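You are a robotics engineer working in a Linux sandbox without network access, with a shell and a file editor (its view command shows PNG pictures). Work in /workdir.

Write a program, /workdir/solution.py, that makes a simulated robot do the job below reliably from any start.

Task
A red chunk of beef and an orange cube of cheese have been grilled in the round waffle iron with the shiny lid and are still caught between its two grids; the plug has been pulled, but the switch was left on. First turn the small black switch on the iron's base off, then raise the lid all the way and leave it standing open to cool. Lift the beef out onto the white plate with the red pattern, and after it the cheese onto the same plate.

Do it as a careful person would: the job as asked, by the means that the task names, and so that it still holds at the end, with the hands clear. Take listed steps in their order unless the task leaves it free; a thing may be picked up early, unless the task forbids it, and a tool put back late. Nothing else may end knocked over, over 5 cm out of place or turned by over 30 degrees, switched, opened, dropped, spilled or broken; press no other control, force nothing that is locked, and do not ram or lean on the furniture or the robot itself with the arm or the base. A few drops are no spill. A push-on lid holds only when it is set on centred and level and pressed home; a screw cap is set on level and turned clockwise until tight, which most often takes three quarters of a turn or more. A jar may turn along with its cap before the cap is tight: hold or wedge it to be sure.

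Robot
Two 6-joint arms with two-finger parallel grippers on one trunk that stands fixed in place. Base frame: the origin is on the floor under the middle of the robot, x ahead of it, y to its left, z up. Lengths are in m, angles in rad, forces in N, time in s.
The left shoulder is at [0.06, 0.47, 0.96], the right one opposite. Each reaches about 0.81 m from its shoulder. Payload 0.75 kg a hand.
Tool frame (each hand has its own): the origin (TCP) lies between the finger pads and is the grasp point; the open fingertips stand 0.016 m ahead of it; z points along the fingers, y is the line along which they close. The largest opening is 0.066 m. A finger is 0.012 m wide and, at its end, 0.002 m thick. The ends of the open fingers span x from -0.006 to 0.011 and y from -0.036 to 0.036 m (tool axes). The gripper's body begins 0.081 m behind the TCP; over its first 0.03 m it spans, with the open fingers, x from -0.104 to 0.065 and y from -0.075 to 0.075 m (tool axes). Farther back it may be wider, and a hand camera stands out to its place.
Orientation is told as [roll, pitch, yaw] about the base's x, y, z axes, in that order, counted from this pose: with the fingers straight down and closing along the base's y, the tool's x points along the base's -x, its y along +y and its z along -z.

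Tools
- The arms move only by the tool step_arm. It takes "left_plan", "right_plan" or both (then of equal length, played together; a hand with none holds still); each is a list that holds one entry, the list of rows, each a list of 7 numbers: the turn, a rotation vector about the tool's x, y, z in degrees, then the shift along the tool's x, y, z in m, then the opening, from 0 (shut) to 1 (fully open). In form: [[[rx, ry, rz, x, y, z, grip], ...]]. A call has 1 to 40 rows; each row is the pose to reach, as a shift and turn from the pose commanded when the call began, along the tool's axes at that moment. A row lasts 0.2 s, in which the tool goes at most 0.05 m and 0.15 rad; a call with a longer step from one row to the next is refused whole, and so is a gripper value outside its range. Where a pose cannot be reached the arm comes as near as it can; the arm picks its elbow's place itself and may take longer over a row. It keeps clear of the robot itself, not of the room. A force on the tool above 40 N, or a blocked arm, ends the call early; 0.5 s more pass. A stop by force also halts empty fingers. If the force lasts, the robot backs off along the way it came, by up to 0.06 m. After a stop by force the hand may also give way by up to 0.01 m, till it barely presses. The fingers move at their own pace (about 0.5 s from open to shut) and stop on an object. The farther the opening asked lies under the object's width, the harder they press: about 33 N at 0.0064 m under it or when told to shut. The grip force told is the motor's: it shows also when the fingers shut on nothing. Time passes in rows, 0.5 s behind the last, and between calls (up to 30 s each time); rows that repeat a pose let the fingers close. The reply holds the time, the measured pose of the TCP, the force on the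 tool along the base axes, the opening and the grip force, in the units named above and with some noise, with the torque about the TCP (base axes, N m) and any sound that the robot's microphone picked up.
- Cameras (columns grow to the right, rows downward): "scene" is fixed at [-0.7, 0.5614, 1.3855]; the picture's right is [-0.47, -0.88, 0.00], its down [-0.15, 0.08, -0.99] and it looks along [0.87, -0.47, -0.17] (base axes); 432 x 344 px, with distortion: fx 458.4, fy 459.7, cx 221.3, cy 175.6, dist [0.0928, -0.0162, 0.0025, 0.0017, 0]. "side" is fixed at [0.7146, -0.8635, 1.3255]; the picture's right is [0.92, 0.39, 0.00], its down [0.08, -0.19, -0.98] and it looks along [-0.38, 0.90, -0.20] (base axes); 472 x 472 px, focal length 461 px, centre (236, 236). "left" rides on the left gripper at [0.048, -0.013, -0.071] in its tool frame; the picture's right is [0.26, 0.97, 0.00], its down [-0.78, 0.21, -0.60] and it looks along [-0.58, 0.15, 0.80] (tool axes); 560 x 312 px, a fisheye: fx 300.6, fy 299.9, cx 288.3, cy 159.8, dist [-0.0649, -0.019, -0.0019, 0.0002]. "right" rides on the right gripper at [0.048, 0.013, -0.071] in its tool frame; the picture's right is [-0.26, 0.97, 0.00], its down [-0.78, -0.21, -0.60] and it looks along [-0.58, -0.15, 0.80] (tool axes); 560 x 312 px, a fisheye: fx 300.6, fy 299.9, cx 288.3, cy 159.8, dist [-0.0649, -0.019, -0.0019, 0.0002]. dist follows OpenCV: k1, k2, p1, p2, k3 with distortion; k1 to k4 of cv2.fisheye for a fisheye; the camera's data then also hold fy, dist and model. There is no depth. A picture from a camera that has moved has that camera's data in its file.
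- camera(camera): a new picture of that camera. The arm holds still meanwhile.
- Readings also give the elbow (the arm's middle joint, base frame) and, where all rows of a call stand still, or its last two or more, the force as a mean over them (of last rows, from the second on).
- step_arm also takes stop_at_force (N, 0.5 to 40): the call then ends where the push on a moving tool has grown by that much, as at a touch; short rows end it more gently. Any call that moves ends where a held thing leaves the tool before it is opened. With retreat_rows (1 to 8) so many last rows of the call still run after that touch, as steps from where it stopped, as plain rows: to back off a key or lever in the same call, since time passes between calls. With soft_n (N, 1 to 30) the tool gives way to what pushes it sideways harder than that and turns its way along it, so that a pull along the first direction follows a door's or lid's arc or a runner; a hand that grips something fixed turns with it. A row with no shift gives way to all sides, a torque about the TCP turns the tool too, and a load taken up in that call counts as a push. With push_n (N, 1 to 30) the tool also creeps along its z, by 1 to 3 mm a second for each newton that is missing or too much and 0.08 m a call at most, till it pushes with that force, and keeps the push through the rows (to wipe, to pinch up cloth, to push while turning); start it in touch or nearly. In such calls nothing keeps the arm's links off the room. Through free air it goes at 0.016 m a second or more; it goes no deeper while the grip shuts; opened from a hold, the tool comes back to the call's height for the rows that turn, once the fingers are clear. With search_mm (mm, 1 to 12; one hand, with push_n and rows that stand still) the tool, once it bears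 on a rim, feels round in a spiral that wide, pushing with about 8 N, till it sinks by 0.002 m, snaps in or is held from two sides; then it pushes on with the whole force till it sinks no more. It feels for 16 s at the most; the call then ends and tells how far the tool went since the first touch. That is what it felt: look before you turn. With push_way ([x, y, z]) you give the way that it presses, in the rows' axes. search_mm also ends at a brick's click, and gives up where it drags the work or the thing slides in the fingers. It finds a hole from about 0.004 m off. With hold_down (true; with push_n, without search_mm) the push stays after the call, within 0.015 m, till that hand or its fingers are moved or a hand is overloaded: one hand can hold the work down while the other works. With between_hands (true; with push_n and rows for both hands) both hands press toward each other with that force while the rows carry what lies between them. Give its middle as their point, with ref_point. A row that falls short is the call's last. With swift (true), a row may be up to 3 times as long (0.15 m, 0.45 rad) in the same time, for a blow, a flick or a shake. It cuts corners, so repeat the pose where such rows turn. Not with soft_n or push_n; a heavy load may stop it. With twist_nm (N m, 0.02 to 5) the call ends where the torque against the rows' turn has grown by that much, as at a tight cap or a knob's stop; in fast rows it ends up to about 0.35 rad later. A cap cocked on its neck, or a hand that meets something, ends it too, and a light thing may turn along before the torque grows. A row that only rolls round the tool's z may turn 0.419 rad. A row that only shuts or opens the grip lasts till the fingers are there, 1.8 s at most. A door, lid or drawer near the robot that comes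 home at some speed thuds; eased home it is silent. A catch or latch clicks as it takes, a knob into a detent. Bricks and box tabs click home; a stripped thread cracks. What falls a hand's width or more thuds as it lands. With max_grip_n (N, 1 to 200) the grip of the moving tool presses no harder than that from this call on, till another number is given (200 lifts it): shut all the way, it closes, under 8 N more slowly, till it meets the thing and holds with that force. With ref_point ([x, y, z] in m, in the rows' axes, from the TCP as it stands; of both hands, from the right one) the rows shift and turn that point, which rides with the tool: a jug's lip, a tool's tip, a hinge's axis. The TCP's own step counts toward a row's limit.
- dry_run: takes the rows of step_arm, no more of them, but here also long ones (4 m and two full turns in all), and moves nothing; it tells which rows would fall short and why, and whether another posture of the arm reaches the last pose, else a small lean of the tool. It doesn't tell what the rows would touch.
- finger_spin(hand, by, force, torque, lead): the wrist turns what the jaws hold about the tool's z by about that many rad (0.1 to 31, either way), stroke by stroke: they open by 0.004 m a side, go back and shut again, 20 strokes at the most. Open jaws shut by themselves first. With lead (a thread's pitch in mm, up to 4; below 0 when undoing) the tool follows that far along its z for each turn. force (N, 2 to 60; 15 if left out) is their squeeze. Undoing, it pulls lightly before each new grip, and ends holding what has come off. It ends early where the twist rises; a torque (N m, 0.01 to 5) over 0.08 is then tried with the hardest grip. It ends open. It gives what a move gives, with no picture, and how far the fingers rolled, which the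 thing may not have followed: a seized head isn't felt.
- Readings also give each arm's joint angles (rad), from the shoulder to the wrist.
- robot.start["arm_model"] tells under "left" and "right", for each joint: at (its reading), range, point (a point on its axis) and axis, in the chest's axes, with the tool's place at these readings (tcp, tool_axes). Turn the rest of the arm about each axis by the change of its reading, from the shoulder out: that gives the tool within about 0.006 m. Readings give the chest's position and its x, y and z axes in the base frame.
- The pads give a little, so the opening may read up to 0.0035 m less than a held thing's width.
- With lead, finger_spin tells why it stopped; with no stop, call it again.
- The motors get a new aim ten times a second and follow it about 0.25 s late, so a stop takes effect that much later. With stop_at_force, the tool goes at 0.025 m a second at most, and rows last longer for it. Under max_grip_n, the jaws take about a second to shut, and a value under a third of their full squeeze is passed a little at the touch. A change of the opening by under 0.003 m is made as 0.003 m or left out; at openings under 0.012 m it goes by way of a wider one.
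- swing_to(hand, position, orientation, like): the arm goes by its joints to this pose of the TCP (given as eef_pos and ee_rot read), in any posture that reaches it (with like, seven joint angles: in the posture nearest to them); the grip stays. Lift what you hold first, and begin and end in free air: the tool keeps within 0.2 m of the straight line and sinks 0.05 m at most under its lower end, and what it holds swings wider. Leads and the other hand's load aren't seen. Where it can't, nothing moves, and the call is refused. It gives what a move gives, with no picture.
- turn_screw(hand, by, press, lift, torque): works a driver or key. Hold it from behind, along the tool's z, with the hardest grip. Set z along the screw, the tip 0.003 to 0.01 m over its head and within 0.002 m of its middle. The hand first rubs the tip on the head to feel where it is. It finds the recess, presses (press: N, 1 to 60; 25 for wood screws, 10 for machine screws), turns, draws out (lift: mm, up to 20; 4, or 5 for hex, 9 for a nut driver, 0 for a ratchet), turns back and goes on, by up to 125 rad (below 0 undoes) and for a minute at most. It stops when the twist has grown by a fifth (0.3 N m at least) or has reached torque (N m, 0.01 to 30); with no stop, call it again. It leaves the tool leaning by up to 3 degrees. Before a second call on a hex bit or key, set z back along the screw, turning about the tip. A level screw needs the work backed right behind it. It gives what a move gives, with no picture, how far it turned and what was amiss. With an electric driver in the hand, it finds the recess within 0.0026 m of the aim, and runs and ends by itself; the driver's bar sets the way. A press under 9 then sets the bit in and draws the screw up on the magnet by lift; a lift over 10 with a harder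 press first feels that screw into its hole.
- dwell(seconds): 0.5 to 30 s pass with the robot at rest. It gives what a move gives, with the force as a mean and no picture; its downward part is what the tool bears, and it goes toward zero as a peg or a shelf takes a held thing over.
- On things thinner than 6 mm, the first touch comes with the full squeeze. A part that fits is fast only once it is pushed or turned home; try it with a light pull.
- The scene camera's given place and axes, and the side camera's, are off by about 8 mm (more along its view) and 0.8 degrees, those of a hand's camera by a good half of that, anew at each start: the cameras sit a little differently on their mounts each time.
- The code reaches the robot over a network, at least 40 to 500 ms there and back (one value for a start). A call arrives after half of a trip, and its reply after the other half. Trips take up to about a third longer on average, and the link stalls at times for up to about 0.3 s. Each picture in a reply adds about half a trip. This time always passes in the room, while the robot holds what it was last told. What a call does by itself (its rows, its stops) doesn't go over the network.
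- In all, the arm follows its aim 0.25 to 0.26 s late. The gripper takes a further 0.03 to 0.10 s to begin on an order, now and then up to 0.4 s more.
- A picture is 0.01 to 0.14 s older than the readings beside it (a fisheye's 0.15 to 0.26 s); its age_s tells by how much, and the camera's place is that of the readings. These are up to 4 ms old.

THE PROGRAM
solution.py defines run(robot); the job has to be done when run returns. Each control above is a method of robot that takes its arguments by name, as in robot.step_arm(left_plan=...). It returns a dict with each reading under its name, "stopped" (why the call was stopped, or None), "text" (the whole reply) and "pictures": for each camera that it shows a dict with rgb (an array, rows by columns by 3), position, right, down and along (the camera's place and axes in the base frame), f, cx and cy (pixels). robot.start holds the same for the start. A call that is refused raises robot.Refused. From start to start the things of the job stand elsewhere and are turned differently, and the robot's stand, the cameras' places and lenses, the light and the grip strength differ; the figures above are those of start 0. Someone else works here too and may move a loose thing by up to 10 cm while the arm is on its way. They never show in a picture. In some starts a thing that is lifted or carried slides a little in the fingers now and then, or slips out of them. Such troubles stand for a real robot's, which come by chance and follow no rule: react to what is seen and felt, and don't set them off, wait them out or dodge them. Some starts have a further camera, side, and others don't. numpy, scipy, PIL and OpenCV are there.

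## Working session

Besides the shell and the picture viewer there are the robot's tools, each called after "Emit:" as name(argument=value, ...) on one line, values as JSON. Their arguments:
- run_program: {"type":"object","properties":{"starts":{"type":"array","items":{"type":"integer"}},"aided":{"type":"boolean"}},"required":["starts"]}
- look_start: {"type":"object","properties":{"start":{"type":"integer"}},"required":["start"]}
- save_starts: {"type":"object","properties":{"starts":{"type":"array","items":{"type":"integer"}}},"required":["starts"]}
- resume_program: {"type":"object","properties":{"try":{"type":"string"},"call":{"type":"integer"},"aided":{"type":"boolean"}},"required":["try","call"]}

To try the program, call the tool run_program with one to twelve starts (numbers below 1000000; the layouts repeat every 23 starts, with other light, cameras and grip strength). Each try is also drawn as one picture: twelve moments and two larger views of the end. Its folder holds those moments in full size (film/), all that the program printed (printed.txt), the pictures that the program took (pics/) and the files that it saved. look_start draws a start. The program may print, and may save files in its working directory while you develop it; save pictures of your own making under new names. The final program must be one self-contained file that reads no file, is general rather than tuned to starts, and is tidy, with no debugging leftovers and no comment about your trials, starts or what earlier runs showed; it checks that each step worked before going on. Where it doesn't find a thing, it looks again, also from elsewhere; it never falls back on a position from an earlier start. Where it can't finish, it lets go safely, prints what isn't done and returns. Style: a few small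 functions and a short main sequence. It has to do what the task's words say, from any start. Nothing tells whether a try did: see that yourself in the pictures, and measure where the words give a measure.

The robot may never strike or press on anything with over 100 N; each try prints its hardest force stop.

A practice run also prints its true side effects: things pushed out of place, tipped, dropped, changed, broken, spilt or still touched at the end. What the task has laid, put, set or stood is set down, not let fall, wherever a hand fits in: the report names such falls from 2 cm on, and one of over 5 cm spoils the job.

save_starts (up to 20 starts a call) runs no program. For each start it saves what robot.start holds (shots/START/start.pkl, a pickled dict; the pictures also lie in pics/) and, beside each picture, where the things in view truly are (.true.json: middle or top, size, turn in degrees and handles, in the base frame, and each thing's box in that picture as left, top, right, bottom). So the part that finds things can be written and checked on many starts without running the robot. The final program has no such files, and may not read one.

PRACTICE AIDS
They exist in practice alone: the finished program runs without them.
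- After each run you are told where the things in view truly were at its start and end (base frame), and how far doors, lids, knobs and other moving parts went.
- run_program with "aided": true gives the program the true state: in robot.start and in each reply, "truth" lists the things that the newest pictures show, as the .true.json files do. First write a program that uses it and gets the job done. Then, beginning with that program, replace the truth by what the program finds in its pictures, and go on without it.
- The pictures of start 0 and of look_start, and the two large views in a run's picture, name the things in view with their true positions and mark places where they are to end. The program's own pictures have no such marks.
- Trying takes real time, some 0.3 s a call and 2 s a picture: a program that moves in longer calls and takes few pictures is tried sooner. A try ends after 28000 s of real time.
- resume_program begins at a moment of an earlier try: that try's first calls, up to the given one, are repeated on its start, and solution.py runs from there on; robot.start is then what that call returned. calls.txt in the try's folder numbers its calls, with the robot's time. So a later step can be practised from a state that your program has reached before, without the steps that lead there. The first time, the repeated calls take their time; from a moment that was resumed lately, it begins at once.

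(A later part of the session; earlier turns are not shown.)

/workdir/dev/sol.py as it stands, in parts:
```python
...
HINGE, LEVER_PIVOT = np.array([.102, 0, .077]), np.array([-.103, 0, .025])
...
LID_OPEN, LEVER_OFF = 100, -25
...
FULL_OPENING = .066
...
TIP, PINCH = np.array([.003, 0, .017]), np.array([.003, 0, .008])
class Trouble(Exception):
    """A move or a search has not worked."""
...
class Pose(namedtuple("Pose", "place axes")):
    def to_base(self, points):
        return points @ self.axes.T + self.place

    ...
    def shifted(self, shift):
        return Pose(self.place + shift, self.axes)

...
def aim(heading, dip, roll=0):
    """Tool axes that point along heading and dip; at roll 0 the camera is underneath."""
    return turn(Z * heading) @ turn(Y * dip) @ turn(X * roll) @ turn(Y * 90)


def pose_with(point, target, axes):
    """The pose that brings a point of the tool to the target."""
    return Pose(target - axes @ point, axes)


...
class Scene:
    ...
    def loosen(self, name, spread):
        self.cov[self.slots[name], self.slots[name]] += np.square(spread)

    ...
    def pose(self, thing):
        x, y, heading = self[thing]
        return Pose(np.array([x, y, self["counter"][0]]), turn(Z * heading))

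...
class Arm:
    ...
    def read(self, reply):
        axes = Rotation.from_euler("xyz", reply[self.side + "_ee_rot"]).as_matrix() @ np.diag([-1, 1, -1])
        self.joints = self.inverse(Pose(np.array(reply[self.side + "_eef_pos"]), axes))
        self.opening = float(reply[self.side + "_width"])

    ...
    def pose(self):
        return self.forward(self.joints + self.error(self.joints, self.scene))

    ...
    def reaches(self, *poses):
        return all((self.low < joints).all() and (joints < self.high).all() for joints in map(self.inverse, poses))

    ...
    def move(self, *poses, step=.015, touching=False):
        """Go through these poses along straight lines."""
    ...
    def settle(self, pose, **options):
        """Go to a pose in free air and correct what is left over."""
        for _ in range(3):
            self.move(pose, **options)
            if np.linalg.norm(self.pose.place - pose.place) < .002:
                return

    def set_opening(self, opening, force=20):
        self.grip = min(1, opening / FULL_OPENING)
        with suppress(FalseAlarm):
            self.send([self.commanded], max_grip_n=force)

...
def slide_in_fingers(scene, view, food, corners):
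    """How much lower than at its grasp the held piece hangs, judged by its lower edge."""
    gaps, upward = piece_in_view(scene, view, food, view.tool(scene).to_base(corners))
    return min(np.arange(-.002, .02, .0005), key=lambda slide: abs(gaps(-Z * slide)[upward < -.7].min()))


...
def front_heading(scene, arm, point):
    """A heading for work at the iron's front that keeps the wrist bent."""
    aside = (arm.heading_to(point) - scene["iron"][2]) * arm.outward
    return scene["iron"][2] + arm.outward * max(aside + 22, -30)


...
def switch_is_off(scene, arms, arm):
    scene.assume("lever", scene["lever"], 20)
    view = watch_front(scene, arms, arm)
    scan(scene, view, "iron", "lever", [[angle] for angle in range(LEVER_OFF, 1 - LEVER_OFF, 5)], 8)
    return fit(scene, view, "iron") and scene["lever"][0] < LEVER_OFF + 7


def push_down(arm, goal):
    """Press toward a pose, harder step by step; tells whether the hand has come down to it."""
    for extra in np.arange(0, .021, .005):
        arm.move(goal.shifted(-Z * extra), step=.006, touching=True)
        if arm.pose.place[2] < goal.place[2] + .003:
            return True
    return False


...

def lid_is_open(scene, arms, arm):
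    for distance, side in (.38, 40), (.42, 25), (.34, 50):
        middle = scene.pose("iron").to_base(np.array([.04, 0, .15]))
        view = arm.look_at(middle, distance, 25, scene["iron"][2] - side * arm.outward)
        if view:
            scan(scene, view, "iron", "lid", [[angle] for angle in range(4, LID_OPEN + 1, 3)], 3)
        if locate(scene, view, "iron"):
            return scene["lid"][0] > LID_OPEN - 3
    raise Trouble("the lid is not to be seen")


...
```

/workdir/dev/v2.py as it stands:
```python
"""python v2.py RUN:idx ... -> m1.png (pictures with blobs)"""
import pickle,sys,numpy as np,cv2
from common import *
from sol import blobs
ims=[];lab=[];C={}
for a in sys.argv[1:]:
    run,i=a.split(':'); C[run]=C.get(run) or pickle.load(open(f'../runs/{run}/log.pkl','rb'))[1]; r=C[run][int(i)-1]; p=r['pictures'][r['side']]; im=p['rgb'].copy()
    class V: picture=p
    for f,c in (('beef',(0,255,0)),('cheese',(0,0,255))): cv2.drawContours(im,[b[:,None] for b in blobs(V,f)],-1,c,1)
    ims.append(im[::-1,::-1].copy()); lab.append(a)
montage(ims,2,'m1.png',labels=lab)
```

```bash
cd /workdir; sed -n 1,400p runs/012_start27/debug.txt | cut -c1-210 | awk '/switch_is_off/{c++} c>=1 && c<=2' | head -70
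```

```text
switch_is_off [] -> False | iron [0.5553 0.2861 1.1909] lid 5.2 lever 24.2 plate 
      truth lid 5.4 plate [0.604, -0.049, 0.912] iron [0.552, 0.28, 0.936] switch 50.0 chunk [0.551, 0.247, 0.965] cube [0.55, 0.312, 0.964]
 l  #11 [0.364 0.28  0.962] err [ 0.1  1.  -1.1] q [-54 -88 127  73  43 -22] F [-4 10 -1] w 0.066
 grip [0] {} -> 0.0 6.5
 l  #13 [0.421 0.281 0.953] err [-0.7  1.1  0.6] q [-44 -80 121  79  35 -22] F [-10   6   2] w 0.0
 lT #14 [0.427 0.278 0.944] err [ 6.5 -2.1 18.9] q [-44 -78 122  89  35 -33] F [-2  1 24] w 0.0
 lT #15 [0.428 0.277 0.944] err [ 7.3 -3.  23.6] q [-44 -77 122  91  35 -35] F [ 0  4 27] w 0.0
 lT #16 [0.429 0.277 0.943] err [ 7.9 -3.6 28.1] q [-44 -77 123  92  36 -36] F [-4  6 31] w 0.0
 lT #17 [0.429 0.276 0.943] err [ 8.8 -4.3 32.7] q [-44 -77 123  94  36 -38] F [-3  6 36] w 0.0
  !! stopped in row 7 (left hand): the force on the tool passed its limit at 40 N (the readings are from after the stop); the commanded pose is now the measured one []
 lT #18 [0.43  0.276 0.944] err [ 9.3 -4.7 38.2] q [-44 -77 123  95  36 -39] F [ 0 -1  1] w 0.0
 l  #19 [0.362 0.277 0.965] err [-1.8 -1.8  1.9] q [-54 -89 128  73  42 -23] F [ 9 -8 -2] w 0.0
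 grip [0.066] {} -> 0.0658 0.0
Trying again: stopped in row 7 (left hand): the force on the tool passed its limit at 40 N (the readings are from after the stop); the commanded pose is now the measured one
 l  #21 [0.364 0.351 1.012] err [ 1.2  0.5 -2.7] q [ -36 -108  135   67   26   20] F [-6 -1 -5] w 0.0658
 look #22
   fit iron 131 matched 0.87 surprise 1.8
   fit iron 132 matched 0.86 surprise 0.3
switch_is_off [] -> False | iron [0.5552 0.2859 0.9167] lid 5.2 lever 7.0 plate 
      truth lid 5.4 plate [0.604, -0.049, 0.912] iron [0.552, 0.28, 0.936] switch 32.3 chunk [0.551, 0.247, 0.965] cube [0.55, 0.312, 0.964]
 l  #23 [0.364 0.279 0.961] err [ 0.3 -0.4 -1.4] q [-54 -88 127  72  43 -21] F [-4 10 -1] w 0.0658
 grip [0] {} -> 0.0 8.8
 l  #25 [0.42  0.282 0.954] err [-2.6  0.9  1.6] q [-44 -80 121  79  35 -23] F [-10   5   2] w 0.0
 l  #26 [0.423 0.281 0.953] err [ 0.3 -0.1 -0.1] q [-44 -80 121  80  35 -22] F [-10   7   0] w 0.0
 lT #27 [0.429 0.278 0.943] err [ 6.6 -2.8 19. ] q [-44 -77 122  89  35 -32] F [-4  1 23] w 0.0
 lT #28 [0.43  0.277 0.942] err [ 7.7 -3.7 23.3] q [-44 -77 122  91  36 -35] F [-4  6 26] w 0.0
 lT #29 [0.431 0.276 0.942] err [ 8.6 -4.5 27.9] q [-44 -77 122  93  36 -37] F [-6  3 31] w 0.0
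 lT #30 [0.431 0.276 0.942] err [ 9.4 -5.2 32.5] q [-44 -76 122  94  36 -38] F [-5  7 33] w 0.0
  !! stopped in row 7 (left hand): the force on the tool passed its limit at 40 N (the readings are from after the stop); the commanded pose is now the measured one []
 lT #31 [0.432 0.276 0.942] err [ 9.6 -5.4 38.2] q [-44 -76 123  95  36 -40] F [-4  1  3] w 0.0
 l  #32 [0.364 0.278 0.963] err [ 0.3 -1.3  0.4] q [-54 -88 127  73  43 -22] F [10 -9 -4] w 0.0
 grip [0.066] {} -> 0.066 0.0
Trying again: stopped in row 7 (left hand): the force on the tool passed its limit at 40 N (the readings are from after the stop); the commanded pose is now the measured one
 l  #34 [0.363 0.352 1.012] err [-0.4  0.4 -2.9] q [ -36 -109  135   67   26   19] F [-3 -2 -5] w 0.066
 look #35
   fit iron 129 matched 0.88 surprise 2.3
   fit iron 130 matched 0.88 surprise 0.4
```

```bash
cd /workdir; for s in 41 58 60 54 56 65 68; do echo == $s; grep -E "T #|press_switch|switch_is_off|truth" runs/012_start$s/debug.txt | awk '/raise_lid/{exit} {print}' | cut -c1-170 | head -12 | grep -E "T #|switch_is_off" | head -6 | cut -c1-130; done
```

```text
== 41
switch_is_off [] -> False | iron [ 0.3922 -0.1076  0.6877] lid 5.4 lever 24.1 plate 
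 rT #17 [ 0.26  -0.109  0.939] err [1.9 3.3 8.9] q [ 80 -76 120 -89  42  31] F [-1  0 14] w 0.0
 rT #18 [ 0.26  -0.108  0.936] err [ 1.9  4.5 10.9] q [ 80 -75 120 -90  42  33] F [ 1 -2 17] w 0.0
 rT #19 [ 0.26  -0.107  0.933] err [ 1.5  5.5 13.6] q [ 80 -75 120 -91  42  34] F [ 0  5 16] w 0.0
 rT #20 [ 0.26  -0.106  0.932] err [ 1.9  6.  17.6] q [ 80 -74 120 -92  42  35] F [-2 -4 24] w 0.0
switch_is_off [] -> True | iron [ 0.3918 -0.108   0.9274] lid 5.4 lever -23.1 plate 
== 58
switch_is_off [] -> False | iron [0.4965 0.1805 0.25  ] lid 5.4 lever 24.5 plate 
 lT #14 [0.363 0.178 0.935] err [ 0.9 -1.6  4.6] q [-61 -75 119  86  38 -26] F [ 0 -3 10] w 0.0
 lT #15 [0.364 0.178 0.932] err [ 1.6 -1.5  6.7] q [-61 -75 119  88  37 -28] F [-4  0 14] w 0.0
switch_is_off [] -> True | iron [0.4969 0.1809 0.1817] lid 5.4 lever -25.5 plate 
 lT #28 [0.648 0.176 1.207] err [-0.9 -2.9 -2.4] q [-36 -54  57 102  31  -8] F [-21  14  -8] w 0.015
== 60
switch_is_off [] -> False | iron [0.5077 0.0855 0.3877] lid 5.4 lever 23.5 plate 
 lT #15 [0.374 0.084 0.939] err [ 0.9 -1.8  9.5] q [-64 -65 103  79  37 -19] F [-2  4 15] w 0.0
 lT #16 [0.375 0.083 0.938] err [ 2.  -2.9 13.8] q [-64 -65 103  81  37 -21] F [-4  5 17] w 0.0
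 lT #17 [0.375 0.083 0.936] err [ 1.4 -3.4 16.2] q [-64 -64 103  82  37 -22] F [-6  7 16] w 0.0
 lT #18 [0.375 0.083 0.933] err [ 1.5 -3.4 18.2] q [-64 -64 103  83  37 -24] F [-9  7 22] w 0.0
 lT #19 [0.375 0.083 0.933] err [ 1.6 -3.4 23. ] q [-64 -64 104  84  37 -25] F [-10   6  25] w 0.0
== 54
switch_is_off [] -> False | iron [0.5026 0.1844 0.1207] lid 5.5 lever 25.0 plate 
 lT #14 [0.37  0.182 0.935] err [ 1.3 -1.5  5.4] q [-60 -75 118  86  39 -30] F [ 2 -3 11] w 0.0
 lT #15 [0.37  0.183 0.932] err [ 1.6 -1.3  7.5] q [-60 -74 119  87  39 -31] F [-1 -4 13] w 0.0
switch_is_off [] -> True | iron [0.503  0.1846 0.1714] lid 5.4 lever -23.8 plate 
 lT #29 [0.655 0.182 1.205] err [ 0.4 -0.2 -4.5] q [-35 -53  55  99  32 -10] F [-25  16 -10] w 0.0148
== 56
switch_is_off [] -> False | iron [0.5491 0.2369 0.8834] lid 5.5 lever 24.3 plate 
 lT #14 [0.418 0.232 0.939] err [ 2.6 -1.2  8.5] q [-50 -75 118  88  35 -29] F [ 0 -3 12] w 0.0
 lT #15 [0.418 0.232 0.935] err [ 2.7 -1.3  9.8] q [-50 -74 118  89  35 -31] F [-2  0 10] w 0.0
 lT #16 [0.418 0.231 0.935] err [ 3.  -1.4 14.7] q [-50 -74 119  91  36 -33] F [-6  4 22] w 0.0
 lT #17 [0.418 0.231 0.935] err [ 3.1 -1.5 19.5] q [-50 -74 119  93  36 -35] F [-13   7  26] w 0.0
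 lT #18 [0.418 0.231 0.934] err [ 3.1 -1.6 24.4] q [-50 -74 119  93  36 -36] F [-17  12  27] w 0.0
== 65
switch_is_off [] -> False | iron [ 0.4486  0.1269 -0.1664] lid 5.5 lever 24.9 plate 
 lT #16 [0.315 0.125 0.937] err [ 0.5 -3.6  8.3] q [-71 -74 117  85  40 -30] F [-1  1 14] w 0.0
 lT #17 [0.316 0.125 0.937] err [ 1.4 -4.3 12.7] q [-71 -74 117  86  41 -32] F [-5  1 16] w 0.0
 lT #18 [0.316 0.124 0.932] err [ 1.9 -4.9 13. ] q [-70 -73 117  88  40 -33] F [-3 -1 14] w 0.0
switch_is_off [] -> True | iron [ 0.4488  0.1268 -0.1067] lid 5.5 lever -24.2 plate 
 lT #31 [0.6   0.122 1.203] err [-0.3 -1.7 -4.9] q [-42 -58  62 105  33 -16] F [-22  17  -9] w 0.0147
== 68
switch_is_off [] -> False | iron [0.5034 0.1882 0.6597] lid 5.4 lever 24.2 plate 
 lT #14 [0.37  0.185 0.938] err [ 1.3 -1.   8.2] q [-60 -76 119  84  38 -27] F [ 0  1 15] w 0.0
 lT #15 [0.37  0.185 0.933] err [ 1.2 -1.2  7.2] q [-60 -75 119  86  39 -29] F [-1  1 14] w 0.0
switch_is_off [] -> True | iron [0.504  0.1887 0.6218] lid 5.4 lever -25.3 plate 
 lT #29 [0.656 0.186 1.206] err [-0.1 -2.1 -3.8] q [-34 -54  56  99  32  -9] F [-23  12  -8] w 0.0149
```

```bash
cd /workdir; grep -E "T #|switch_is_off|truth|!!" runs/011_start27/debug.txt | awk '/raise_lid/{exit} {print}' | cut -c1-150 | head -32; for s in 23 25 35 36 37 42; do echo == $s; grep -E "T #|switch_is_off" runs/011_start$s/debug.txt | awk '/True/{exit} /T #/{print}' | cut -c1-120; done
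```

```text
      truth lid 5.4 plate [0.604, -0.049, 0.912] iron [0.552, 0.28, 0.936] switch 50.0
switch_is_off [] -> False | iron [ 0.5588  0.2779 -1.1787] lid 5.2 lever 26.6 plate 
      truth lid 5.4 plate [0.604, -0.049, 0.912] iron [0.552, 0.28, 0.936] switch 50.0 chunk [0.551, 0.247, 0.965] cube [0.55, 0.312, 0.964]
 lT #15 [0.431 0.276 0.945] err [ 5.  -1.7 18.1] q [-44 -77 122  90  35 -32] F [-6  6 23] w 0.0
 lT #16 [0.43  0.276 0.944] err [ 8.  -2.9 21.6] q [-44 -77 122  91  35 -34] F [11  1 19] w 0.0
 lT #17 [0.429 0.275 0.944] err [10.8 -5.1 25.5] q [-44 -77 123  93  36 -35] F [16 -2 26] w 0.0
      truth lid 5.4 plate [0.604, -0.049, 0.912] iron [0.552, 0.28, 0.936] switch 33.2 chunk [0.551, 0.248, 0.965] cube [0.55, 0.312, 0.964]
switch_is_off [] -> False | iron [ 0.5579  0.2775 -0.5283] lid 5.2 lever 9.4 plate 
      truth lid 5.4 plate [0.604, -0.049, 0.912] iron [0.552, 0.28, 0.936] switch 33.2 chunk [0.551, 0.248, 0.965] cube [0.55, 0.312, 0.964]
 lT #25 [0.43  0.274 0.942] err [ 4.8 -1.5 18.4] q [-44 -76 121  90  35 -33] F [-2 -1 20] w 0.0
 lT #26 [0.429 0.274 0.941] err [ 8.4 -2.4 21.8] q [-44 -76 122  92  36 -35] F [ 8 -1 22] w 0.0
 lT #27 [0.429 0.274 0.941] err [12.  -3.6 25.6] q [-44 -76 122  93  36 -36] F [17 -3 19] w 0.0
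      truth lid 5.4 plate [0.604, -0.049, 0.912] iron [0.551, 0.28, 0.936] switch 32.1 chunk [0.55, 0.248, 0.965] cube [0.549, 0.312, 0.964]
switch_is_off [] -> False | iron [ 0.5581  0.2773 -0.3928] lid 5.3 lever 6.1 plate 
      truth lid 5.4 plate [0.604, -0.049, 0.912] iron [0.551, 0.28, 0.936] switch 32.1 chunk [0.55, 0.248, 0.965] cube [0.549, 0.312, 0.964]
 lT #35 [0.43  0.273 0.941] err [ 4.9 -2.1 20.2] q [-44 -76 121  91  35 -34] F [-13   5  28] w 0.0
 lT #36 [0.421 0.271 0.919] err [-0.3 -6.1  2.3] q [-45 -74 123  92  35 -37] F [ 1 -3  5] w 0.0
      truth lid 5.4 plate [0.604, -0.049, 0.912] iron [0.553, 0.28, 0.936] switch 9.8 chunk [0.551, 0.248, 0.965] cube [0.551, 0.312, 0.964]
switch_is_off [] -> False | iron [ 0.5589  0.2774 -0.347 ] lid 5.3 lever -15.5 plate 
      truth lid 5.4 plate [0.604, -0.049, 0.912] iron [0.553, 0.28, 0.936] switch 9.8 chunk [0.551, 0.248, 0.965] cube [0.551, 0.312, 0.964]
 lT #44 [0.425 0.271 0.92 ] err [-1.2 -4.3  1.6] q [-45 -73 122  91  35 -35] F [ 0 -2  7] w 0.0
      truth lid 5.4 plate [0.604, -0.049, 0.912] iron [0.553, 0.28, 0.936] switch 0.5 chunk [0.551, 0.248, 0.965] cube [0.551, 0.312, 0.964]
switch_is_off [] -> True | iron [ 0.5594  0.2778 -0.4583] lid 5.3 lever -24.1 plate 
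      truth lid 5.4 plate [0.604, -0.049, 0.912] iron [0.553, 0.28, 0.936] switch 0.5 chunk [0.551, 0.248, 0.965] cube [0.551, 0.312, 0.964]
 lT #58 [0.712 0.287 1.215] err [ 0.9 13.8 11.3] q [-24 -48  48  95  31  -8] F [-16   9   2] w 0.0165
      truth lid 100.0 plate [0.604, -0.049, 0.912] iron [0.558, 0.281, 0.936] switch 0.5 chunk [0.555, 0.249, 0.965] cube [0.557, 0.313, 0.964] lid [0
      truth lid 100.0 plate [0.604, -0.049, 0.912] iron [0.558, 0.281, 0.936] switch 0.5 chunk [0.555, 0.249, 0.965] cube [0.557, 0.313, 0.964] lid [0
      truth lid 100.0 plate [0.604, -0.049, 0.912] iron [0.558, 0.281, 0.936] switch 0.5 chunk [0.555, 0.249, 0.965] cube [0.557, 0.313, 0.964] lid [0
      truth lid 100.0 plate [0.604, -0.049, 0.912] iron [0.558, 0.281, 0.936] switch 0.5 chunk [0.555, 0.249, 0.965] cube [0.557, 0.313, 0.964] lid [0
      truth lid 100.0 plate [0.604, -0.049, 0.912] iron [0.558, 0.281, 0.936] switch 0.5 chunk [0.555, 0.249, 0.965] cube [0.557, 0.313, 0.964] lid [0
      truth lid 100.0 plate [0.604, -0.049, 0.912] iron [0.558, 0.281, 0.936] switch 0.5 chunk [0.555, 0.249, 0.965] cube [0.557, 0.313, 0.964] lid [0
      truth lid 100.0 plate [0.604, -0.049, 0.912] iron [0.558, 0.281, 0.936] switch 0.5 chunk [0.555, 0.249, 0.965] cube [0.557, 0.313, 0.964] lid [0
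== 23
 lT #15 [0.471 0.283 0.937] err [1.  0.2 5. ] q [-39 -72 114  88  34 -28] F [ 2 -3 10] w 0.0
 lT #16 [0.471 0.282 0.935] err [1.9 0.3 7. ] q [-39 -71 114  90  34 -30] F [ 3  0 11] w 0.0
 lT #17 [0.471 0.282 0.935] err [2.6 0.2 9.7] q [-39 -71 115  90  34 -31] F [ 2  1 15] w 0.0
== 25
 rT #27 [ 0.322 -0.171  0.939] err [2.2 2.1 7.6] q [ 68 -79 123 -86  41  33] F [-1  1 10] w 0.0
 rT #28 [ 0.32  -0.171  0.936] err [2.6 3.8 8.4] q [ 68 -78 124 -86  41  34] F [ 4  2 11] w 0.0
 rT #29 [ 0.319 -0.171  0.934] err [2.3 5.  9.7] q [ 68 -78 124 -88  41  36] F [ 2  6 13] w 0.0
== 35
 lT #16 [0.37  0.181 0.935] err [ 0.7 -2.4  7.2] q [-61 -74 118  89  37 -28] F [-2 -4 12] w 0.0
 lT #17 [0.37  0.181 0.935] err [ 1.3 -4.6 11. ] q [-61 -74 119  91  37 -29] F [-2 -2 15] w 0.0
 lT #18 [0.37  0.181 0.935] err [ 2.  -6.6 15. ] q [-60 -74 119  92  37 -30] F [-4 -4 19] w 0.0
== 36
 rT #31 [ 0.428 -0.366  0.939] err [3.4 0.9 8.5] q [ 34 -82 128 -94  37  31] F [-2  0 15] w 0.0
 rT #32 [ 0.427 -0.366  0.936] err [5.6 2.5 9.6] q [ 34 -82 129 -96  38  34] F [ 6 -3 15] w 0.0
 rT #33 [ 0.427 -0.366  0.936] err [ 7.2  4.  13.1] q [ 34 -82 129 -98  38  35] F [ 9  2 16] w 0.0
== 37
 lT #14 [0.378 0.089 0.938] err [ 1.4 -1.1  8.1] q [-64 -65 103  79  36 -19] F [ 0 -1 11] w 0.0
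 lT #15 [0.377 0.09  0.935] err [ 2.1 -1.7  9.4] q [-64 -65 104  80  37 -20] F [ 2 -1  9] w 0.0
 lT #16 [0.377 0.09  0.932] err [ 2.7 -2.3 10.9] q [-64 -64 104  81  37 -22] F [-1 -2 14] w 0.0
== 42
 lT #16 [0.318 0.13  0.934] err [-0.1 -0.4  4.9] q [-70 -74 117  85  40 -30] F [ 1 -3  9] w 0.0
 lT #17 [0.318 0.13  0.932] err [ 0.2 -0.7  7.3] q [-70 -74 118  86  40 -31] F [-5  0 14] w 0.0
 lT #18 [0.318 0.13  0.932] err [ 0.5 -1.1 10.4] q [-70 -74 118  87  40 -32] F [-9  5 19] w 0.0
```

```bash
cd /workdir; for s in 41 58 60 54 56 65 68; do echo == $s; grep -E "offset|slide|lid_is_open|!!|Trying" runs/012_start$s/debug.txt | cut -c1-130; done
```

```text
== 41
lid_is_open [] -> True | iron [ 0.392  -0.1081  1.0719] lid 99.9 lever -24.4 plate 
   offset beef cost 1.4 [-2.2 -0.3] [-0.4 -2.1 -0.6]
   slide -2.0
   offset cheese cost 2.3 [-3.4  0.2] [-0.3 -3.4 -0.3]
   slide -1.5
== 58
lid_is_open [] -> True | iron [ 0.4975  0.185  -2.0181] lid 99.5 lever -25.5 plate 
   offset beef cost 2.1 [-0.9 -0.6] [-1.  -0.2 -0.4]
Trying again: there is no place for the beef within reach
   offset beef cost 1.5 [ 2.7 -0.2] [-0.7  2.5 -0.6]
   slide -0.5
   offset beef cost 4.1 [1.9 1.5] [-0.5  1.6  1.7]
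   slide -2.0
   offset cheese cost 2.3 [-1.3  1.3] [-1.  -0.2  1.5]
   slide 19.5
  !! stopped in row 3 (left hand): the force on the tool passed its limit at 40 N (the readings are from after the stop); the comm
  !! stopped in row 4 (left hand): the force on the tool passed its limit at 40 N (the readings are from after the stop); the comm
== 60
lid_is_open [] -> True | iron [ 0.5088  0.0884 -0.9978] lid 99.8 lever -25.2 plate 
   offset beef cost 1.5 [-0.6 -1.2] [-0.8  0.2 -1. ]
   slide 2.0
   offset beef cost 2.4 [-3.1 -2.6] [ 0.9 -2.7 -2.9]
   slide -2.0
   offset cheese cost 3.5 [-2.  -0.6] [-2.1 -0.  -0.3]
   slide 3.0
   offset cheese cost 2.9 [-1.4 -0.7] [ 0.6 -1.2 -0.9]
   slide 2.0
== 54
lid_is_open [] -> True | iron [ 0.5039  0.1868 -1.8207] lid 99.2 lever -24.7 plate 
   offset beef cost 1.4 [-0.4 -3. ] [-1.   0.3 -2.8]
   slide 1.0
   offset cheese cost 0.8 [-0.3 -2.8] [-0.9  0.4 -2.7]
   slide -1.0
== 56
lid_is_open [] -> True | iron [ 0.5477  0.2366 -1.428 ] lid 99.9 lever -23.6 plate 
   offset beef cost 1.5 [-1.9 -1.5] [-2.2 -0.1 -1.1]
   slide -2.0
   offset cheese cost 1.2 [-2.1 -3.9] [-2.8  0.3 -3.4]
   slide -2.0
== 65
lid_is_open [] -> True | iron [ 0.4495  0.1287 -1.0682] lid 100.0 lever -24.6 plate 
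   offset beef cost 2.8 [0.2 0.7] [ 0.4 -0.   0.6]
   slide 0.0
  !! stopped in row 1 (left hand): the force on the tool passed its limit at 40 N (the readings are from after the stop); the comm
  !! stopped in row 3 (left hand): the force on the tool passed its limit at 40 N (the readings are from after the stop); the comm
   offset cheese cost 1.3 [-1.  -0.6] [-1.1 -0.1 -0.4]
   slide -2.0
== 68
lid_is_open [] -> True | iron [ 0.5038  0.1927 -1.7858] lid 99.5 lever -25.6 plate 
   offset beef cost 1.5 [-1.7 -1. ] [-1.9 -0.2 -0.7]
   slide -1.5
   offset cheese cost 1.5 [-1.2 -0.1] [-1.2 -0.1  0.1]
   slide -0.5
```

```bash
cd /workdir; awk '/find_plate/{f=1} f' runs/012_start58/debug.txt | grep -v "fit \|truth" | cut -c1-140 | head -120
```

```text
find_plate [] ->  | iron [ 0.4991  0.1873 -1.6732] lid 99.5 lever -25.5 plate [ 0.5466 -0.1657]
 l  #39 [0.406 0.252 1.134] err [-0.3  0.6  1.2] q [-29 -73  58  -7  95   9] F [-2  0  3] w 0.0657
 look #40
   spot beef cost 4.5 (array([0.4999, 0.1559, 0.9655]), 1, array([0.035, 0.045, 0.03 ]))
is_served ['beef'] -> False | iron [ 0.5001  0.189  -2.3573] lid 99.5 lever -25.2 plate [ 0.5464 -0.1659]
 l  #41 [0.502 0.226 1.075] err [3.4 1.  3.8] q [-12 -61  66 -50  75  89] F [-16   3  -3] w 0.0657
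 l  #42 [0.499 0.212 1.018] err [ 0.8  1.7 -0.7] q [-14 -58  73 -52  68  94] F [4 1 7] w 0.0657
 look #43
   offset beef cost 2.1 [-0.9 -0.6] [-1.  -0.2 -0.4]
 grip [0.051] {} -> 0.0507 0.0
 l  #45 [0.496 0.184 0.993] err [-1.8  1.1 -2.8] q [-18 -56  74 -54  64  95] F [3 0 6] w 0.0507
 l  #46 [0.498 0.183 0.996] err [0.3 0.1 0. ] q [-18 -56  74 -54  63  96] F [-17   7  -2] w 0.0507
 l  #47 [0.499 0.16  0.978] err [-0.2 -0.2  1.1] q [-20 -53  73 -55  60  96] F [-17   8   0] w 0.0507
 grip [0] {'force': 5} -> 0.0327 3.2
pick_up ['beef'] ->  | iron [ 0.5001  0.189  -2.3573] lid 99.5 lever -25.2 plate [ 0.5464 -0.1659]
 l  #49 [0.499 0.186 1.04 ] err [0.4 0.3 0. ] q [-17 -58  68 -51  68  90] F [ -1  -1 -10] w 0.0327
 l  #50 [0.497 0.212 1.103] err [-0.8 -0.6  0.4] q [-14 -61  61 -49  77  83] F [ -2   0 -10] w 0.0327
 l  #51 [0.497 0.185 1.038] err [-1.8 -0.8 -1.7] q [-17 -58  69 -51  68  90] F [4 0 7] w 0.0327
 l  #52 [0.499 0.165 0.991] err [ 0.3  0.5 -0.4] q [-20 -54  72 -54  62  95] F [4 0 6] w 0.0327
 lT #53 [0.5   0.159 0.977] err [ 0.7  0.2 -0. ] q [-20 -53  73 -55  60  96] F [ 5 -1  6] w 0.0327
 grip [0.0437] {} -> 0.0435 0.1
 l  #55 [0.499 0.224 1.075] err [ 0.7 -0.   2.7] q [-12 -61  66 -51  75  89] F [-2  0 -9] w 0.0435
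 grip [0.066] {} -> 0.0657 0.2
Trying again: there is no place for the beef within reach
 l  #57 [0.41  0.226 1.158] err [ 0.1 -1.  -1.6] q [-32 -67  45  -7 102   8] F [-18  12 -17] w 0.0657
 look #58
   spot beef cost 5.2 (array([0.5014, 0.1565, 0.9657]), 1, array([0.035, 0.045, 0.03 ]))
is_served ['beef'] -> False | iron [ 0.5004  0.1895 -2.531 ] lid 99.5 lever -25.1 plate [ 0.5463 -0.1663]
 l  #59 [0.45  0.156 1.082] err [-0.8  0.7 -1.8] q [-49 -66  65  28  69 -51] F [ 3 -3  7] w 0.0657
 l  #60 [0.462 0.155 1.028] err [-0.3 -0.6  1. ] q [-48 -64  73  30  59 -56] F [ 2 -3  7] w 0.0657
 look #61
   offset beef cost 1.5 [ 2.7 -0.2] [-0.7  2.5 -0.6]
 grip [0.061] {} -> 0.0606 0.1
 l  #63 [0.482 0.16  1.   ] err [1.1 0.8 1.9] q [-46 -61  74  30  54 -56] F [ 1 -3  7] w 0.0606
 l  #64 [0.481 0.161 0.997] err [-0.2  1.9 -0.7] q [-46 -61  74  30  54 -56] F [-9 10 -3] w 0.0606
 l  #65 [0.481 0.159 0.997] err [-0.6  0.4 -0.8] q [-46 -61  74  30  54 -56] F [-7  7  0] w 0.0606
 l  #66 [0.499 0.159 0.973] err [-0.   0.1 -0.5] q [-44 -57  74  31  51 -56] F [-14  13  -1] w 0.0606
 grip [0] {'force': 5} -> 0.0435 5.2
pick_up ['beef'] ->  | iron [ 0.5004  0.1895 -2.531 ] lid 99.5 lever -25.1 plate [ 0.5463 -0.1663]
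 l  #68 [0.48  0.157 1.043] err [-0.6 -0.8  0.3] q [-46 -62  68  28  61 -53] F [ -1   2 -10] w 0.0435
 l  #69 [ 0.404 -0.043  0.989] err [ 0.7  1.3 -5.1] q [-60 -46  52  14  50 -21] F [-11  21  -4] w 0.0435
 look #70
   slide -0.5
 l  #71 [ 0.416 -0.055  0.943] err [ 1.1 -0.1  2.3] q [-59 -41  52  14  44 -22] F [ 3 -5  7] w 0.0435
 l  #72 [ 0.415 -0.056  0.939] err [ 0.2 -0.4 -1.3] q [-59 -41  53  14  44 -22] F [ 2 -6  5] w 0.0435
 lT #73 [ 0.418 -0.056  0.925] err [-0.3  2.1  0.2] q [-59 -39  53  14  43 -22] F [-13  20   2] w 0.0435
set_down ['beef'] ->  | iron [ 0.5004  0.1895 -2.531 ] lid 99.5 lever -25.1 plate [ 0.5463 -0.1663]
 grip [0.0545] {} -> 0.0546 0.0
 l  #75 [ 0.38  -0.025  1.038] err [-1.5 -1.4  3.4] q [-61 -53  54  12  55 -20] F [ -2   3 -10] w 0.0546
 grip [0.066] {} -> 0.0657 0.0
carry_once ['beef'] ->  | iron [ 0.5004  0.1895 -2.531 ] lid 99.5 lever -25.1 plate [ 0.5463 -0.1663]
 l  #77 [0.329 0.078 1.118] err [-0.5 -2.6 -0.4] q [-53 -65  52  -7  85   9] F [-14  16 -14] w 0.0657
 look #78
   spot beef cost 12.7 (array([ 0.4162, -0.0563,  0.9157]), 138, array([0.035, 0.045, 0.03 ]))
is_served ['beef'] -> False | iron [ 0.5004  0.1895 -2.531 ] lid 99.5 lever -25.1 plate [ 0.5463 -0.1663]
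 l  #79 [0.292 0.472 1.161] err [-1.  -0.7  3.6] q [  1 -99  79  -1 109   0] F [12 -1 10] w 0.0657
 r  #80 [0.252 0.044 1.127] err [-1.2  1.9  1.4] q [ 76 -60  46 -20  73  40] F [ -4 -20 -11] w 0.066
 look #81
 r  #82 [ 0.455 -0.047  1.111] err [ 1.7 -2.8  4. ] q [ 38 -44  25  25  87 -49] F [-24 -18 -14] w 0.066
 look #83
 r  #84 [0.37  0.011 1.09 ] err [-0.3 -0.7 -1.7] q [ 56 -57  51   5  63 -13] F [2 2 7] w 0.066
 look #85
 r  #86 [ 0.345 -0.142  1.097] err [-0.3  1.7 -1.8] q [ 47 -69  60   3  91 -10] F [-12 -12 -10] w 0.066
 look #87
   spot beef cost 6.0 (array([ 0.416 , -0.061 ,  0.9153]), 136, array([0.035, 0.045, 0.03 ]))
 r  #88 [ 0.382 -0.097  1.034] err [1.1 1.  0.8] q [ 51 -73  84  -8  45   3] F [1 1 6] w 0.066
 r  #89 [ 0.388 -0.089  0.979] err [-0.4  0.3  1.8] q [ 51 -69  90  -9  36   4] F [0 2 6] w 0.066
 look #90
   offset beef cost 4.1 [1.9 1.5] [-0.5  1.6  1.7]
 grip [0.051] {} -> 0.0507 0.1
 r  #92 [ 0.403 -0.074  0.951] err [ 0.9 -0.9  1. ] q [ 51 -63  87  -8  32   3] F [-10 -12   1] w 0.0507
 r  #93 [ 0.415 -0.061  0.925] err [ 1.4 -0.3  0.3] q [ 51 -58  85  -9  30   4] F [-11 -12   1] w 0.0507
 grip [0] {'force': 5} -> 0.0321 6.4
pick_up ['beef'] ->  | iron [ 0.5008  0.1913 -2.5914] lid 99.8 lever -24.6 plate [ 0.5481 -0.1645]
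 r  #95 [ 0.401 -0.077  0.992] err [-1.1 -1.9 -3.1] q [ 51 -66  83  -7  40   2] F [  1  -1 -10] w 0.0321
 r  #96 [ 0.547 -0.169  0.998] err [-0.3 -3.8 -1.9] q [ 33 -57  69  -3  44  -4] F [-17 -10  -4] w 0.0321
 look #97
   slide -2.0
 r  #98 [ 0.56  -0.157  0.941] err [-0.4  0.7 -3.4] q [ 33 -51  69  -4  39  -4] F [-11  -8   0] w 0.0321
 r  #99 [ 0.564 -0.156  0.946] err [2.8 2.7 1.8] q [ 33 -51  69  -4  37  -3] F [12  7 -5] w 0.0321
 r  #100 [ 0.56  -0.158  0.946] err [-1.1 -0.1  1.1] q [ 33 -51  69  -4  39  -4] F [12  7 -4] w 0.0321
 rT #101 [ 0.566 -0.156  0.93 ] err [1.  0.2 1.5] q [ 33 -49  69  -5  36  -4] F [2 2 7] w 0.0321
set_down ['beef'] ->  | iron [ 0.5007  0.1912 -2.6678] lid 99.9 lever -24.6 plate [ 0.5482 -0.1662]
 grip [0.0431] {} -> 0.0429 0.0
 r  #103 [ 0.526 -0.181  1.047] err [2.3 0.5 7.2] q [ 33 -64  69  -5  49  -4] F [ 1  0 -9] w 0.0429
 grip [0.066] {} -> 0.066 0.1
carry_once ['beef'] ->  | iron [ 0.5007  0.1912 -2.6678] lid 99.9 lever -24.6 plate [ 0.5482 -0.1662]
 r  #105 [ 0.471 -0.216  1.114] err [-1.2  1.4  1.1] q [ 30 -57  39   2 100  -9] F [-20 -11 -13] w 0.066
 look #106
   spot beef cost 5.0 (array([ 0.5725, -0.1565,  0.9205]), 119, array([0.035, 0.045, 0.03 ]))
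is_served ['beef'] -> True | iron [ 0.5006  0.1909 -2.7738] lid 99.9 lever -24.6 plate [ 0.5458 -0.166 ]
 r  #107 [ 0.332 -0.068  1.215] err [ 0.1 -0.2 -2.6] q [ 54 -58  23   4 102  -9] F [-13 -19 -20] w 0.066
 look #108
   spot cheese cost 8.7 (array([0.5024, 0.2262, 0.9648]), 88, array([0.03 , 0.036, 0.028]))
is_served ['cheese'] -> False | iron [ 0.5002  0.1907 -2.9223] lid 99.8 lever -24.6 plate [ 0.5452 -0.1666]
 r  #109 [ 0.301 -0.46   1.159] err [0.3 3.  2. ] q [  0 -98  79   1 109  -1] F [12  1  8] w 0.066
 l  #110 [0.403 0.284 1.145] err [-2.6  0.1 -2.4] q [-26 -75  59  -7  97   9] F [-14   8 -12] w 0.0657
 look #111
   spot cheese cost 2.9 (array([0.5024, 0.2218, 0.9648]), 176, array([0.03 , 0.036, 0.028]))
 l  #112 [0.508 0.292 1.067] err [0.8 0.8 0.5] q [ -4 -58  62 -50  86  97] F [-20   2  -5] w 0.0657
 l  #113 [0.506 0.277 1.013] err [ 0.1  1.3 -1.4] q [ -6 -56  70 -51  79 104] F [4 0 6] w 0.0657
 look #114
   offset cheese cost 2.3 [-1.3  1.3] [-1.  -0.2  1.5]
 grip [0.046] {} -> 0.0453 0.0
 l  #116 [0.503 0.25  0.993] err [-0.6  1.3  0.3] q [ -9 -55  73 -52  74 104] F [6 2 8] w 0.045
 l  #117 [0.501 0.226 0.973] err [-0.6 -0.  -0.8] q [-12 -53  74 -54  70 104] F [ 4 -1  7] w 0.045
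 grip [0] {'force': 5} -> 0.0294 6.8
pick_up ['cheese'] ->  | iron [ 0.5006  0.1905 -2.994 ] lid 99.8 lever -24.7 plate [ 0.5454 -0.1667]
 l  #119 [0.503 0.251 1.033] err [ 0.2 -0.8 -1. ] q [ -9 -57  68 -51  78  98] F [-2 -1 -9] w 0.0294
 l  #120 [ 0.496 -0.105  0.986] err [-2.3  0.3 -6.4] q [-53 -33  42  -1  21   4] F [-18  23  -2] w 0.0294
 look #121
   slide 19.5
 l  #122 [ 0.512 -0.123  0.968] err [ 0.  -0.3  0.9] q [-53 -26  31   0  23   3] F [-21  29  -3] w 0.0294
 lT #123 [ 0.516 -0.128  0.954] err [ 0.4 -0.7  0.1] q [-53 -23  28   0  24   3] F [-22  29  -2] w 0.0294
set_down ['cheese'] ->  | iron [ 0.5003  0.1906 -3.0509] lid 99.8 lever -24.8 plate [ 0.5448 -0.1657]
 grip [0.0404] {} -> 0.0405 0.1
  !! stopped in row 3 (left hand): the force on the tool passed its limit at 40 N (the readings are from after the stop); the commanded pose
  !! stopped in row 4 (left hand): the force on the tool passed its limit at 40 N (the readings are from after the stop); the commanded pose
 l  #127 [ 0.473 -0.069  1.042] err [1.1 0.9 5.4] q [-53 -47  55   0  19   2] F [ 16 -23   3] w 0.0405
 l  #127 [ 0.473 -0.069  1.042] err [1.1 0.9 5.4] q [-53 -47  55   0  19   2] F [ 16 -23   3] w 0.0405
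```

```bash
cd /workdir/dev; python v2.py 012_start58:114 012_start58:121 012_start58:70 012_start58:97 && echo ok
```

```text
ok
```

View /workdir/dev/m1.png

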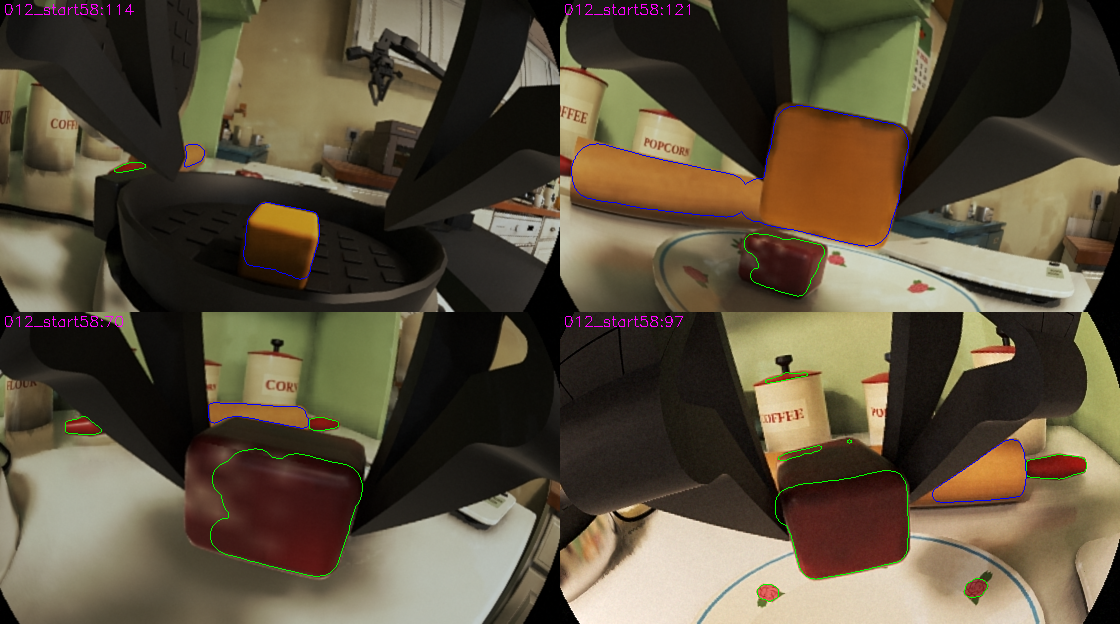

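```bash
cd /workdir/dev; cp sol.py sol_012.py; python - <<'E'
s=open('sol.py').read()
def rep(a,b):
    global s
    assert s.count(a)==1,a
    s=s.replace(a,b)
def between(a,b,new):
    global s
    i=s.index(a); j=s.index(b,i); s=s[:i]+new+s[j:]
between('def push_down(','def lid_is_open(','''def push_down(arm, above, goal):
    """Press toward a pose; while the hand stays above it, press anew, harder and against the hand's drift."""
    command = goal.shifted(-Z * .006)
    for _ in range(3):
        arm.settle(above)
        arm.move(command, step=.006, touching=True)
        miss = goal.to_base(TIP) - arm.pose.to_base(TIP)
        if miss[2] > -.004:
            return
        command = command.shifted([*miss[:2], -.005])


def press_switch(scene, arm, attempt):
    """Press the lever down with the shut fingertips, at another place along it in each attempt."""
    iron = scene.pose("iron")
    axes = aim(front_heading(scene, arm, iron.place), 35, 90 * arm.outward)

    def tip_at(out, up):
        return pose_with(TIP, iron.to_base(LEVER_PIVOT + [-out, 0, up]), axes)
    if not arm.reaches(tip_at(.075, .034), tip_at(.015, -.025)):
        raise Trouble("the switch is out of reach")
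    arm.move(tip_at(.075, .034))
    arm.set_opening(0)
    try:
        out = .0175 + .0012 * attempt * (-1) ** attempt
        push_down(arm, tip_at(out, .024), tip_at(out, -.004 - .001 * attempt))
    finally:
        scene.loosen("iron", [.001, .001, .5])
        arm.move(tip_at(.02, .024), tip_at(.075, .034))
        arm.set_opening(FULL_OPENING)


''')
rep('scene["lever"][0] < LEVER_OFF + 7','scene["lever"][0] < LEVER_OFF + 5')
rep('''    return min(np.arange(-.002, .02, .0005), key=lambda slide: abs(gaps(-Z * slide)[upward < -.7].min()))''',
'''    return min(np.arange(-.002, .014, .0005), key=lambda slide: abs(np.median(gaps(-Z * slide)[upward < -.85])))''')
open('sol.py','w').write(s)
E
cat mock.py; cat all.sh
```

```text
"""kinematic mock: python mock.py starts... [dx dy plate shift via env]"""
import sys,os; sys.path.insert(0,'.')
import sol
from sol import *
import common
np.set_printoptions(linewidth=200,suppress=True)
BALL=ball(.035)[::2]; HP=np.vstack([np.linspace(a,b,5)*[1,sg,1] for a,b in zip(HANDLE,HANDLE[1:]) for sg in (1,-1)])
VERB=int(os.environ.get('V',0))
class Mock:
    class Refused(Exception): pass
    def __init__(s,n,shift=(0,0),ishift=(0,0,0)):
        s.start=common.start(n); i,p=common.layout(n)
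        s.iron=np.r_[i,0]+ishift; s.cx=i[0]; s.plate=p+shift; s.lid=5.4; s.lever=25
        I=Pose(np.r_[s.iron[:2],.9],turn(Z*s.iron[2]))
        s.food={'beef':Piece(Pose(I.to_base(np.array([-.001,-.033,.065])),I.axes),np.array(FOOD_SIZES['beef'])),'cheese':Piece(Pose(I.to_base(np.array([-.002,.032,.064])),I.axes),np.array(FOOD_SIZES['cheese']))}
        s.k={d:Arm(s,d,Scene(.9)) for d in ('left','right')}; s.q={d:s.k[d].joints for d in s.k}; s.w={d:.066 for d in s.k}; s.held={}; s.calls=0; s.rows=0; s.clear={}; s.phase=''; s.notes=[]; s.onlid=False
    def truth(s):
        sc=Scene(.9); sc.assume('iron',s.iron,0); sc.assume('plate',[*s.plate,0],0); return sc
    def points(s,d,q):
        k=s.k[d]; T=k.forward(q)
        fing=T.to_base(np.vstack(both_fingers(FINGER_EDGES,s.w[d])))
        body=T.to_base(HAND_BODY)
        up=turn(Z*q[0])@turn(Y*q[1]); el=k.shoulder+k.lengths[0]*up[:,0]; wr=T.backed(.2).place
        links=(np.r_[np.linspace(el,wr,6),np.linspace(wr,T.backed(.13).place,3)][:,None]+BALL).reshape(-1,3)
        out={'fing':fing,'body':body,'link':links}
        if d in s.held: n,rel=s.held[d]; out['food']=T.to_base(rel.to_base(box(s.food[n].size)))
        return out
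    def check(s,d,q):
        I=Pose(np.r_[s.iron[:2],.9],turn(Z*s.iron[2]))
        o='left' if d=='right' else 'right'; O=np.vstack(list(s.points(o,s.q[o]).values()))[::5]
        for part,P in s.points(d,q).items():
            L=I.to_local(P); r=np.hypot(L[:,0],L[:,1]); pl=np.hypot(*(P[:,:2]-s.plate).T)
            c={'counter':np.maximum(P[:,2]-.9,s.cx-.18-P[:,0]),'cabinet':np.maximum(1.33-P[:,2],s.cx+.19-P[:,0]),'back':np.maximum(P[:,2]-1.1,s.cx+.2-P[:,0]),
               'iron':np.maximum(np.maximum(r-.097,L[:,2]-.072),np.minimum(.081-r,L[:,2]-.05)),'plate':np.maximum(pl-.09,L[:,2]-np.interp(pl,[.05,.09],[.005,.022]))}
            H=hinged(L,-s.lid); c['lid']=np.maximum(np.hypot(H[:,0],H[:,1])-.094,np.maximum(.0715-H[:,2],H[:,2]-.103))
            hp=HP
            if not(s.phase=='raise_lid' and part=='fing'): c['handle']=np.linalg.norm(H[:,None]-hp,axis=2).min(1)-.0064
            held=[h[0] for h in s.held.values()]
            for n,pc in s.food.items():
                if n not in held and not(part=='fing' and s.w[d]<.05 and np.linalg.norm(s.k[d].forward(q).place-pc.pose.place)<.02): c[n]=(np.abs(pc.pose.to_local(P))-pc.size/2).max(1)
            c['other']=np.linalg.norm(P[::5,None]-O,axis=2).min(1)
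            for ob,v in c.items():
                key=(s.phase,part,ob); s.clear[key]=min(s.clear.get(key,9),v.min())
    def step_arm(s,left_plan=None,right_plan=None,max_grip_n=None):
        d='left' if left_plan else 'right'; rows=(left_plan or right_plan)[0]; k=s.k[d]; o=k.forward(s.q[d]); s.calls+=1; s.rows+=len(rows); last=o
        for r in rows:
            T=Pose(o.to_base(np.array(r[3:6])),o.axes@turn(np.array(r[:3])))
            if np.linalg.norm(T.place-last.place)>.05 or np.linalg.norm(turn_between(T,last))>8.59: s.notes.append('LONG ROW '+s.phase)
            q=k.inverse(T)
            if (q<k.low-3).any() or (q>k.high+3).any(): s.notes.append('LIMIT %s %s'%(s.phase,np.flatnonzero((q<k.low-3)|(q>k.high+3))))
            if s.onlid: v=Pose(np.r_[s.iron[:2],.9],turn(Z*s.iron[2])).to_local(T.to_base(PINCH*[1,0,0]))-HINGE; s.lid=np.degrees(np.arctan2(v[2],-v[0]))-1.4
            s.q[d]=q; s.check(d,q); last=T
        w=rows[-1][6]*.066
        if w==0 and d not in s.held:
            if s.phase=='raise_lid': w=.012; s.onlid=True
            for n,pc in s.food.items():
                if np.linalg.norm(pc.pose.place-T.place)<.015: s.held[d]=(n,Pose(T.to_local(pc.pose.place),T.axes.T@pc.pose.axes)); s.g='h%d e%d'%(heading_of(T.axes[:,2]),s.q[d][2])
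            if s.phase=='press_switch': s.lever=-25
        if d in s.held:
            n,rel=s.held[d]; s.food[n]=Piece(Pose(T.to_base(rel.place),T.axes@rel.axes),s.food[n].size)
            if w>0:
                del s.held[d]; P=s.food[n].pose; s.notes.append('%s%s %s e%d dip%d t%.0f %s'%(d[0],n[0],s.g,s.q[d][2],np.degrees(np.arcsin(-T.axes[2,2])),np.degrees(np.arccos(min(1,P.axes[2,2]))),','.join('%d'%x for x in (P.place-[*s.plate,.9])*1000)))
                s.food[n]=Piece(Pose(P.place,turn(Z*heading_of(P.axes[:,0]))),s.food[n].size)
            else: w=np.ptp(rel.to_base(box(s.food[n].size))[:,1])
        if w>.02: s.onlid=False
        s.w[d]=w
        if VERB: print(s.phase,d[0],len(rows),T.place.round(3),s.q[d].round().astype(int),round(w,3))
        return {d+'_eef_pos':T.place,d+'_ee_rot':Rotation.from_matrix(T.axes@np.diag([-1,1,-1])).as_euler('xyz'),d+'_width':w,'stopped':None}
    def camera(s,camera):
        s.calls+=1; return s.start
M=None
Arm.trail=lambda s,j,w: np.zeros(6); Arm.error=lambda s,j,sc: np.zeros(6); Arm.learn_lag=lambda s,t: None
def fit(scene,view,thing,result=None):
    if thing=='fingers': return True
    t=M.truth(); t.slots=dict(t.slots); t.assume('lid',[M.lid],0)
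    for n in ('mount',): t.assume((view.arm.side,n),np.zeros(6),0)
    n=len(outline(t,view,thing)[1])
    if VERB: print('    view',thing,n)
    if view.holding and n<40: M.notes.append('n=%d'%n)
    if n<30: return False
    scene.assume(thing,t[thing],.001); scene.assume('lid',[M.lid],1); scene.assume('lever',[M.lever],1); return True
def spot_food(scene,view,food,near):
    if view is None: return False
    pc=M.food[food]; u=view.project(view.camera(scene).to_local(pc.pose.to_base(box(pc.size))))
    if np.linalg.norm((pc.pose.place-near)[:2])>.14 or (u<0).any() or (u>[560,312]).any(): return False
    scene.pieces[food]=pc; scene.last_seen[food]=pc.pose.place; return True
sol.fit=fit; sol.locate=lambda sc,v,t: v is not None and fit(sc,v,t); sol.offset_seen=lambda *a:np.zeros(3); sol.scan=lambda *a:None; sol.spot_food=spot_food; sol.slide_in_fingers=lambda *a:0
def wrap(n):
    f=getattr(sol,n)
    def g(*a,**k):
        old=M.phase; M.phase=n
        try: return f(*a,**k)
        finally: M.phase=old
    setattr(sol,n,g)
for n in "find_iron switch_is_off press_switch lid_is_open raise_lid find_plate pick_up set_down let_go is_served".split(): wrap(n)
def trial(n,shift=(0,0),ishift=(0,0,0)):
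    global M
    M=Mock(n,shift,ishift); import time; t=time.time(); sol.run(M)
    lim=lambda k: .0 if k[1] in('fing','food') and k[0] in('pick_up','set_down','let_go','press_switch') and k[2] in('iron','plate','beef','cheese','counter') else .0 if k==('raise_lid','fing','lid') else .008
    print('==',n,np.round(shift,2),'calls',M.calls,'rows',M.rows,'cpu %.0f'%(time.time()-t),'|',' | '.join(dict.fromkeys(M.notes)))
    bad={'/'.join(k):round(v*1000) for k,v in M.clear.items() if v<lim(k)}
    if bad: print('     tight',bad)
if __name__=='__main__':
    for n in sys.argv[1:]: trial(int(n))
#!/bin/bash
export OMP_NUM_THREADS=1 OPENBLAS_NUM_THREADS=1
timeout 500 python -u mock.py 0 1 2 3 4 5 6 7 8 9 10 11 > a.txt 2>&1 &
timeout 500 python -u mock.py 12 13 14 15 16 17 18 19 20 21 22 > b.txt 2>&1; wait; cat a.txt b.txt | cut -c1-${1:-330}
```

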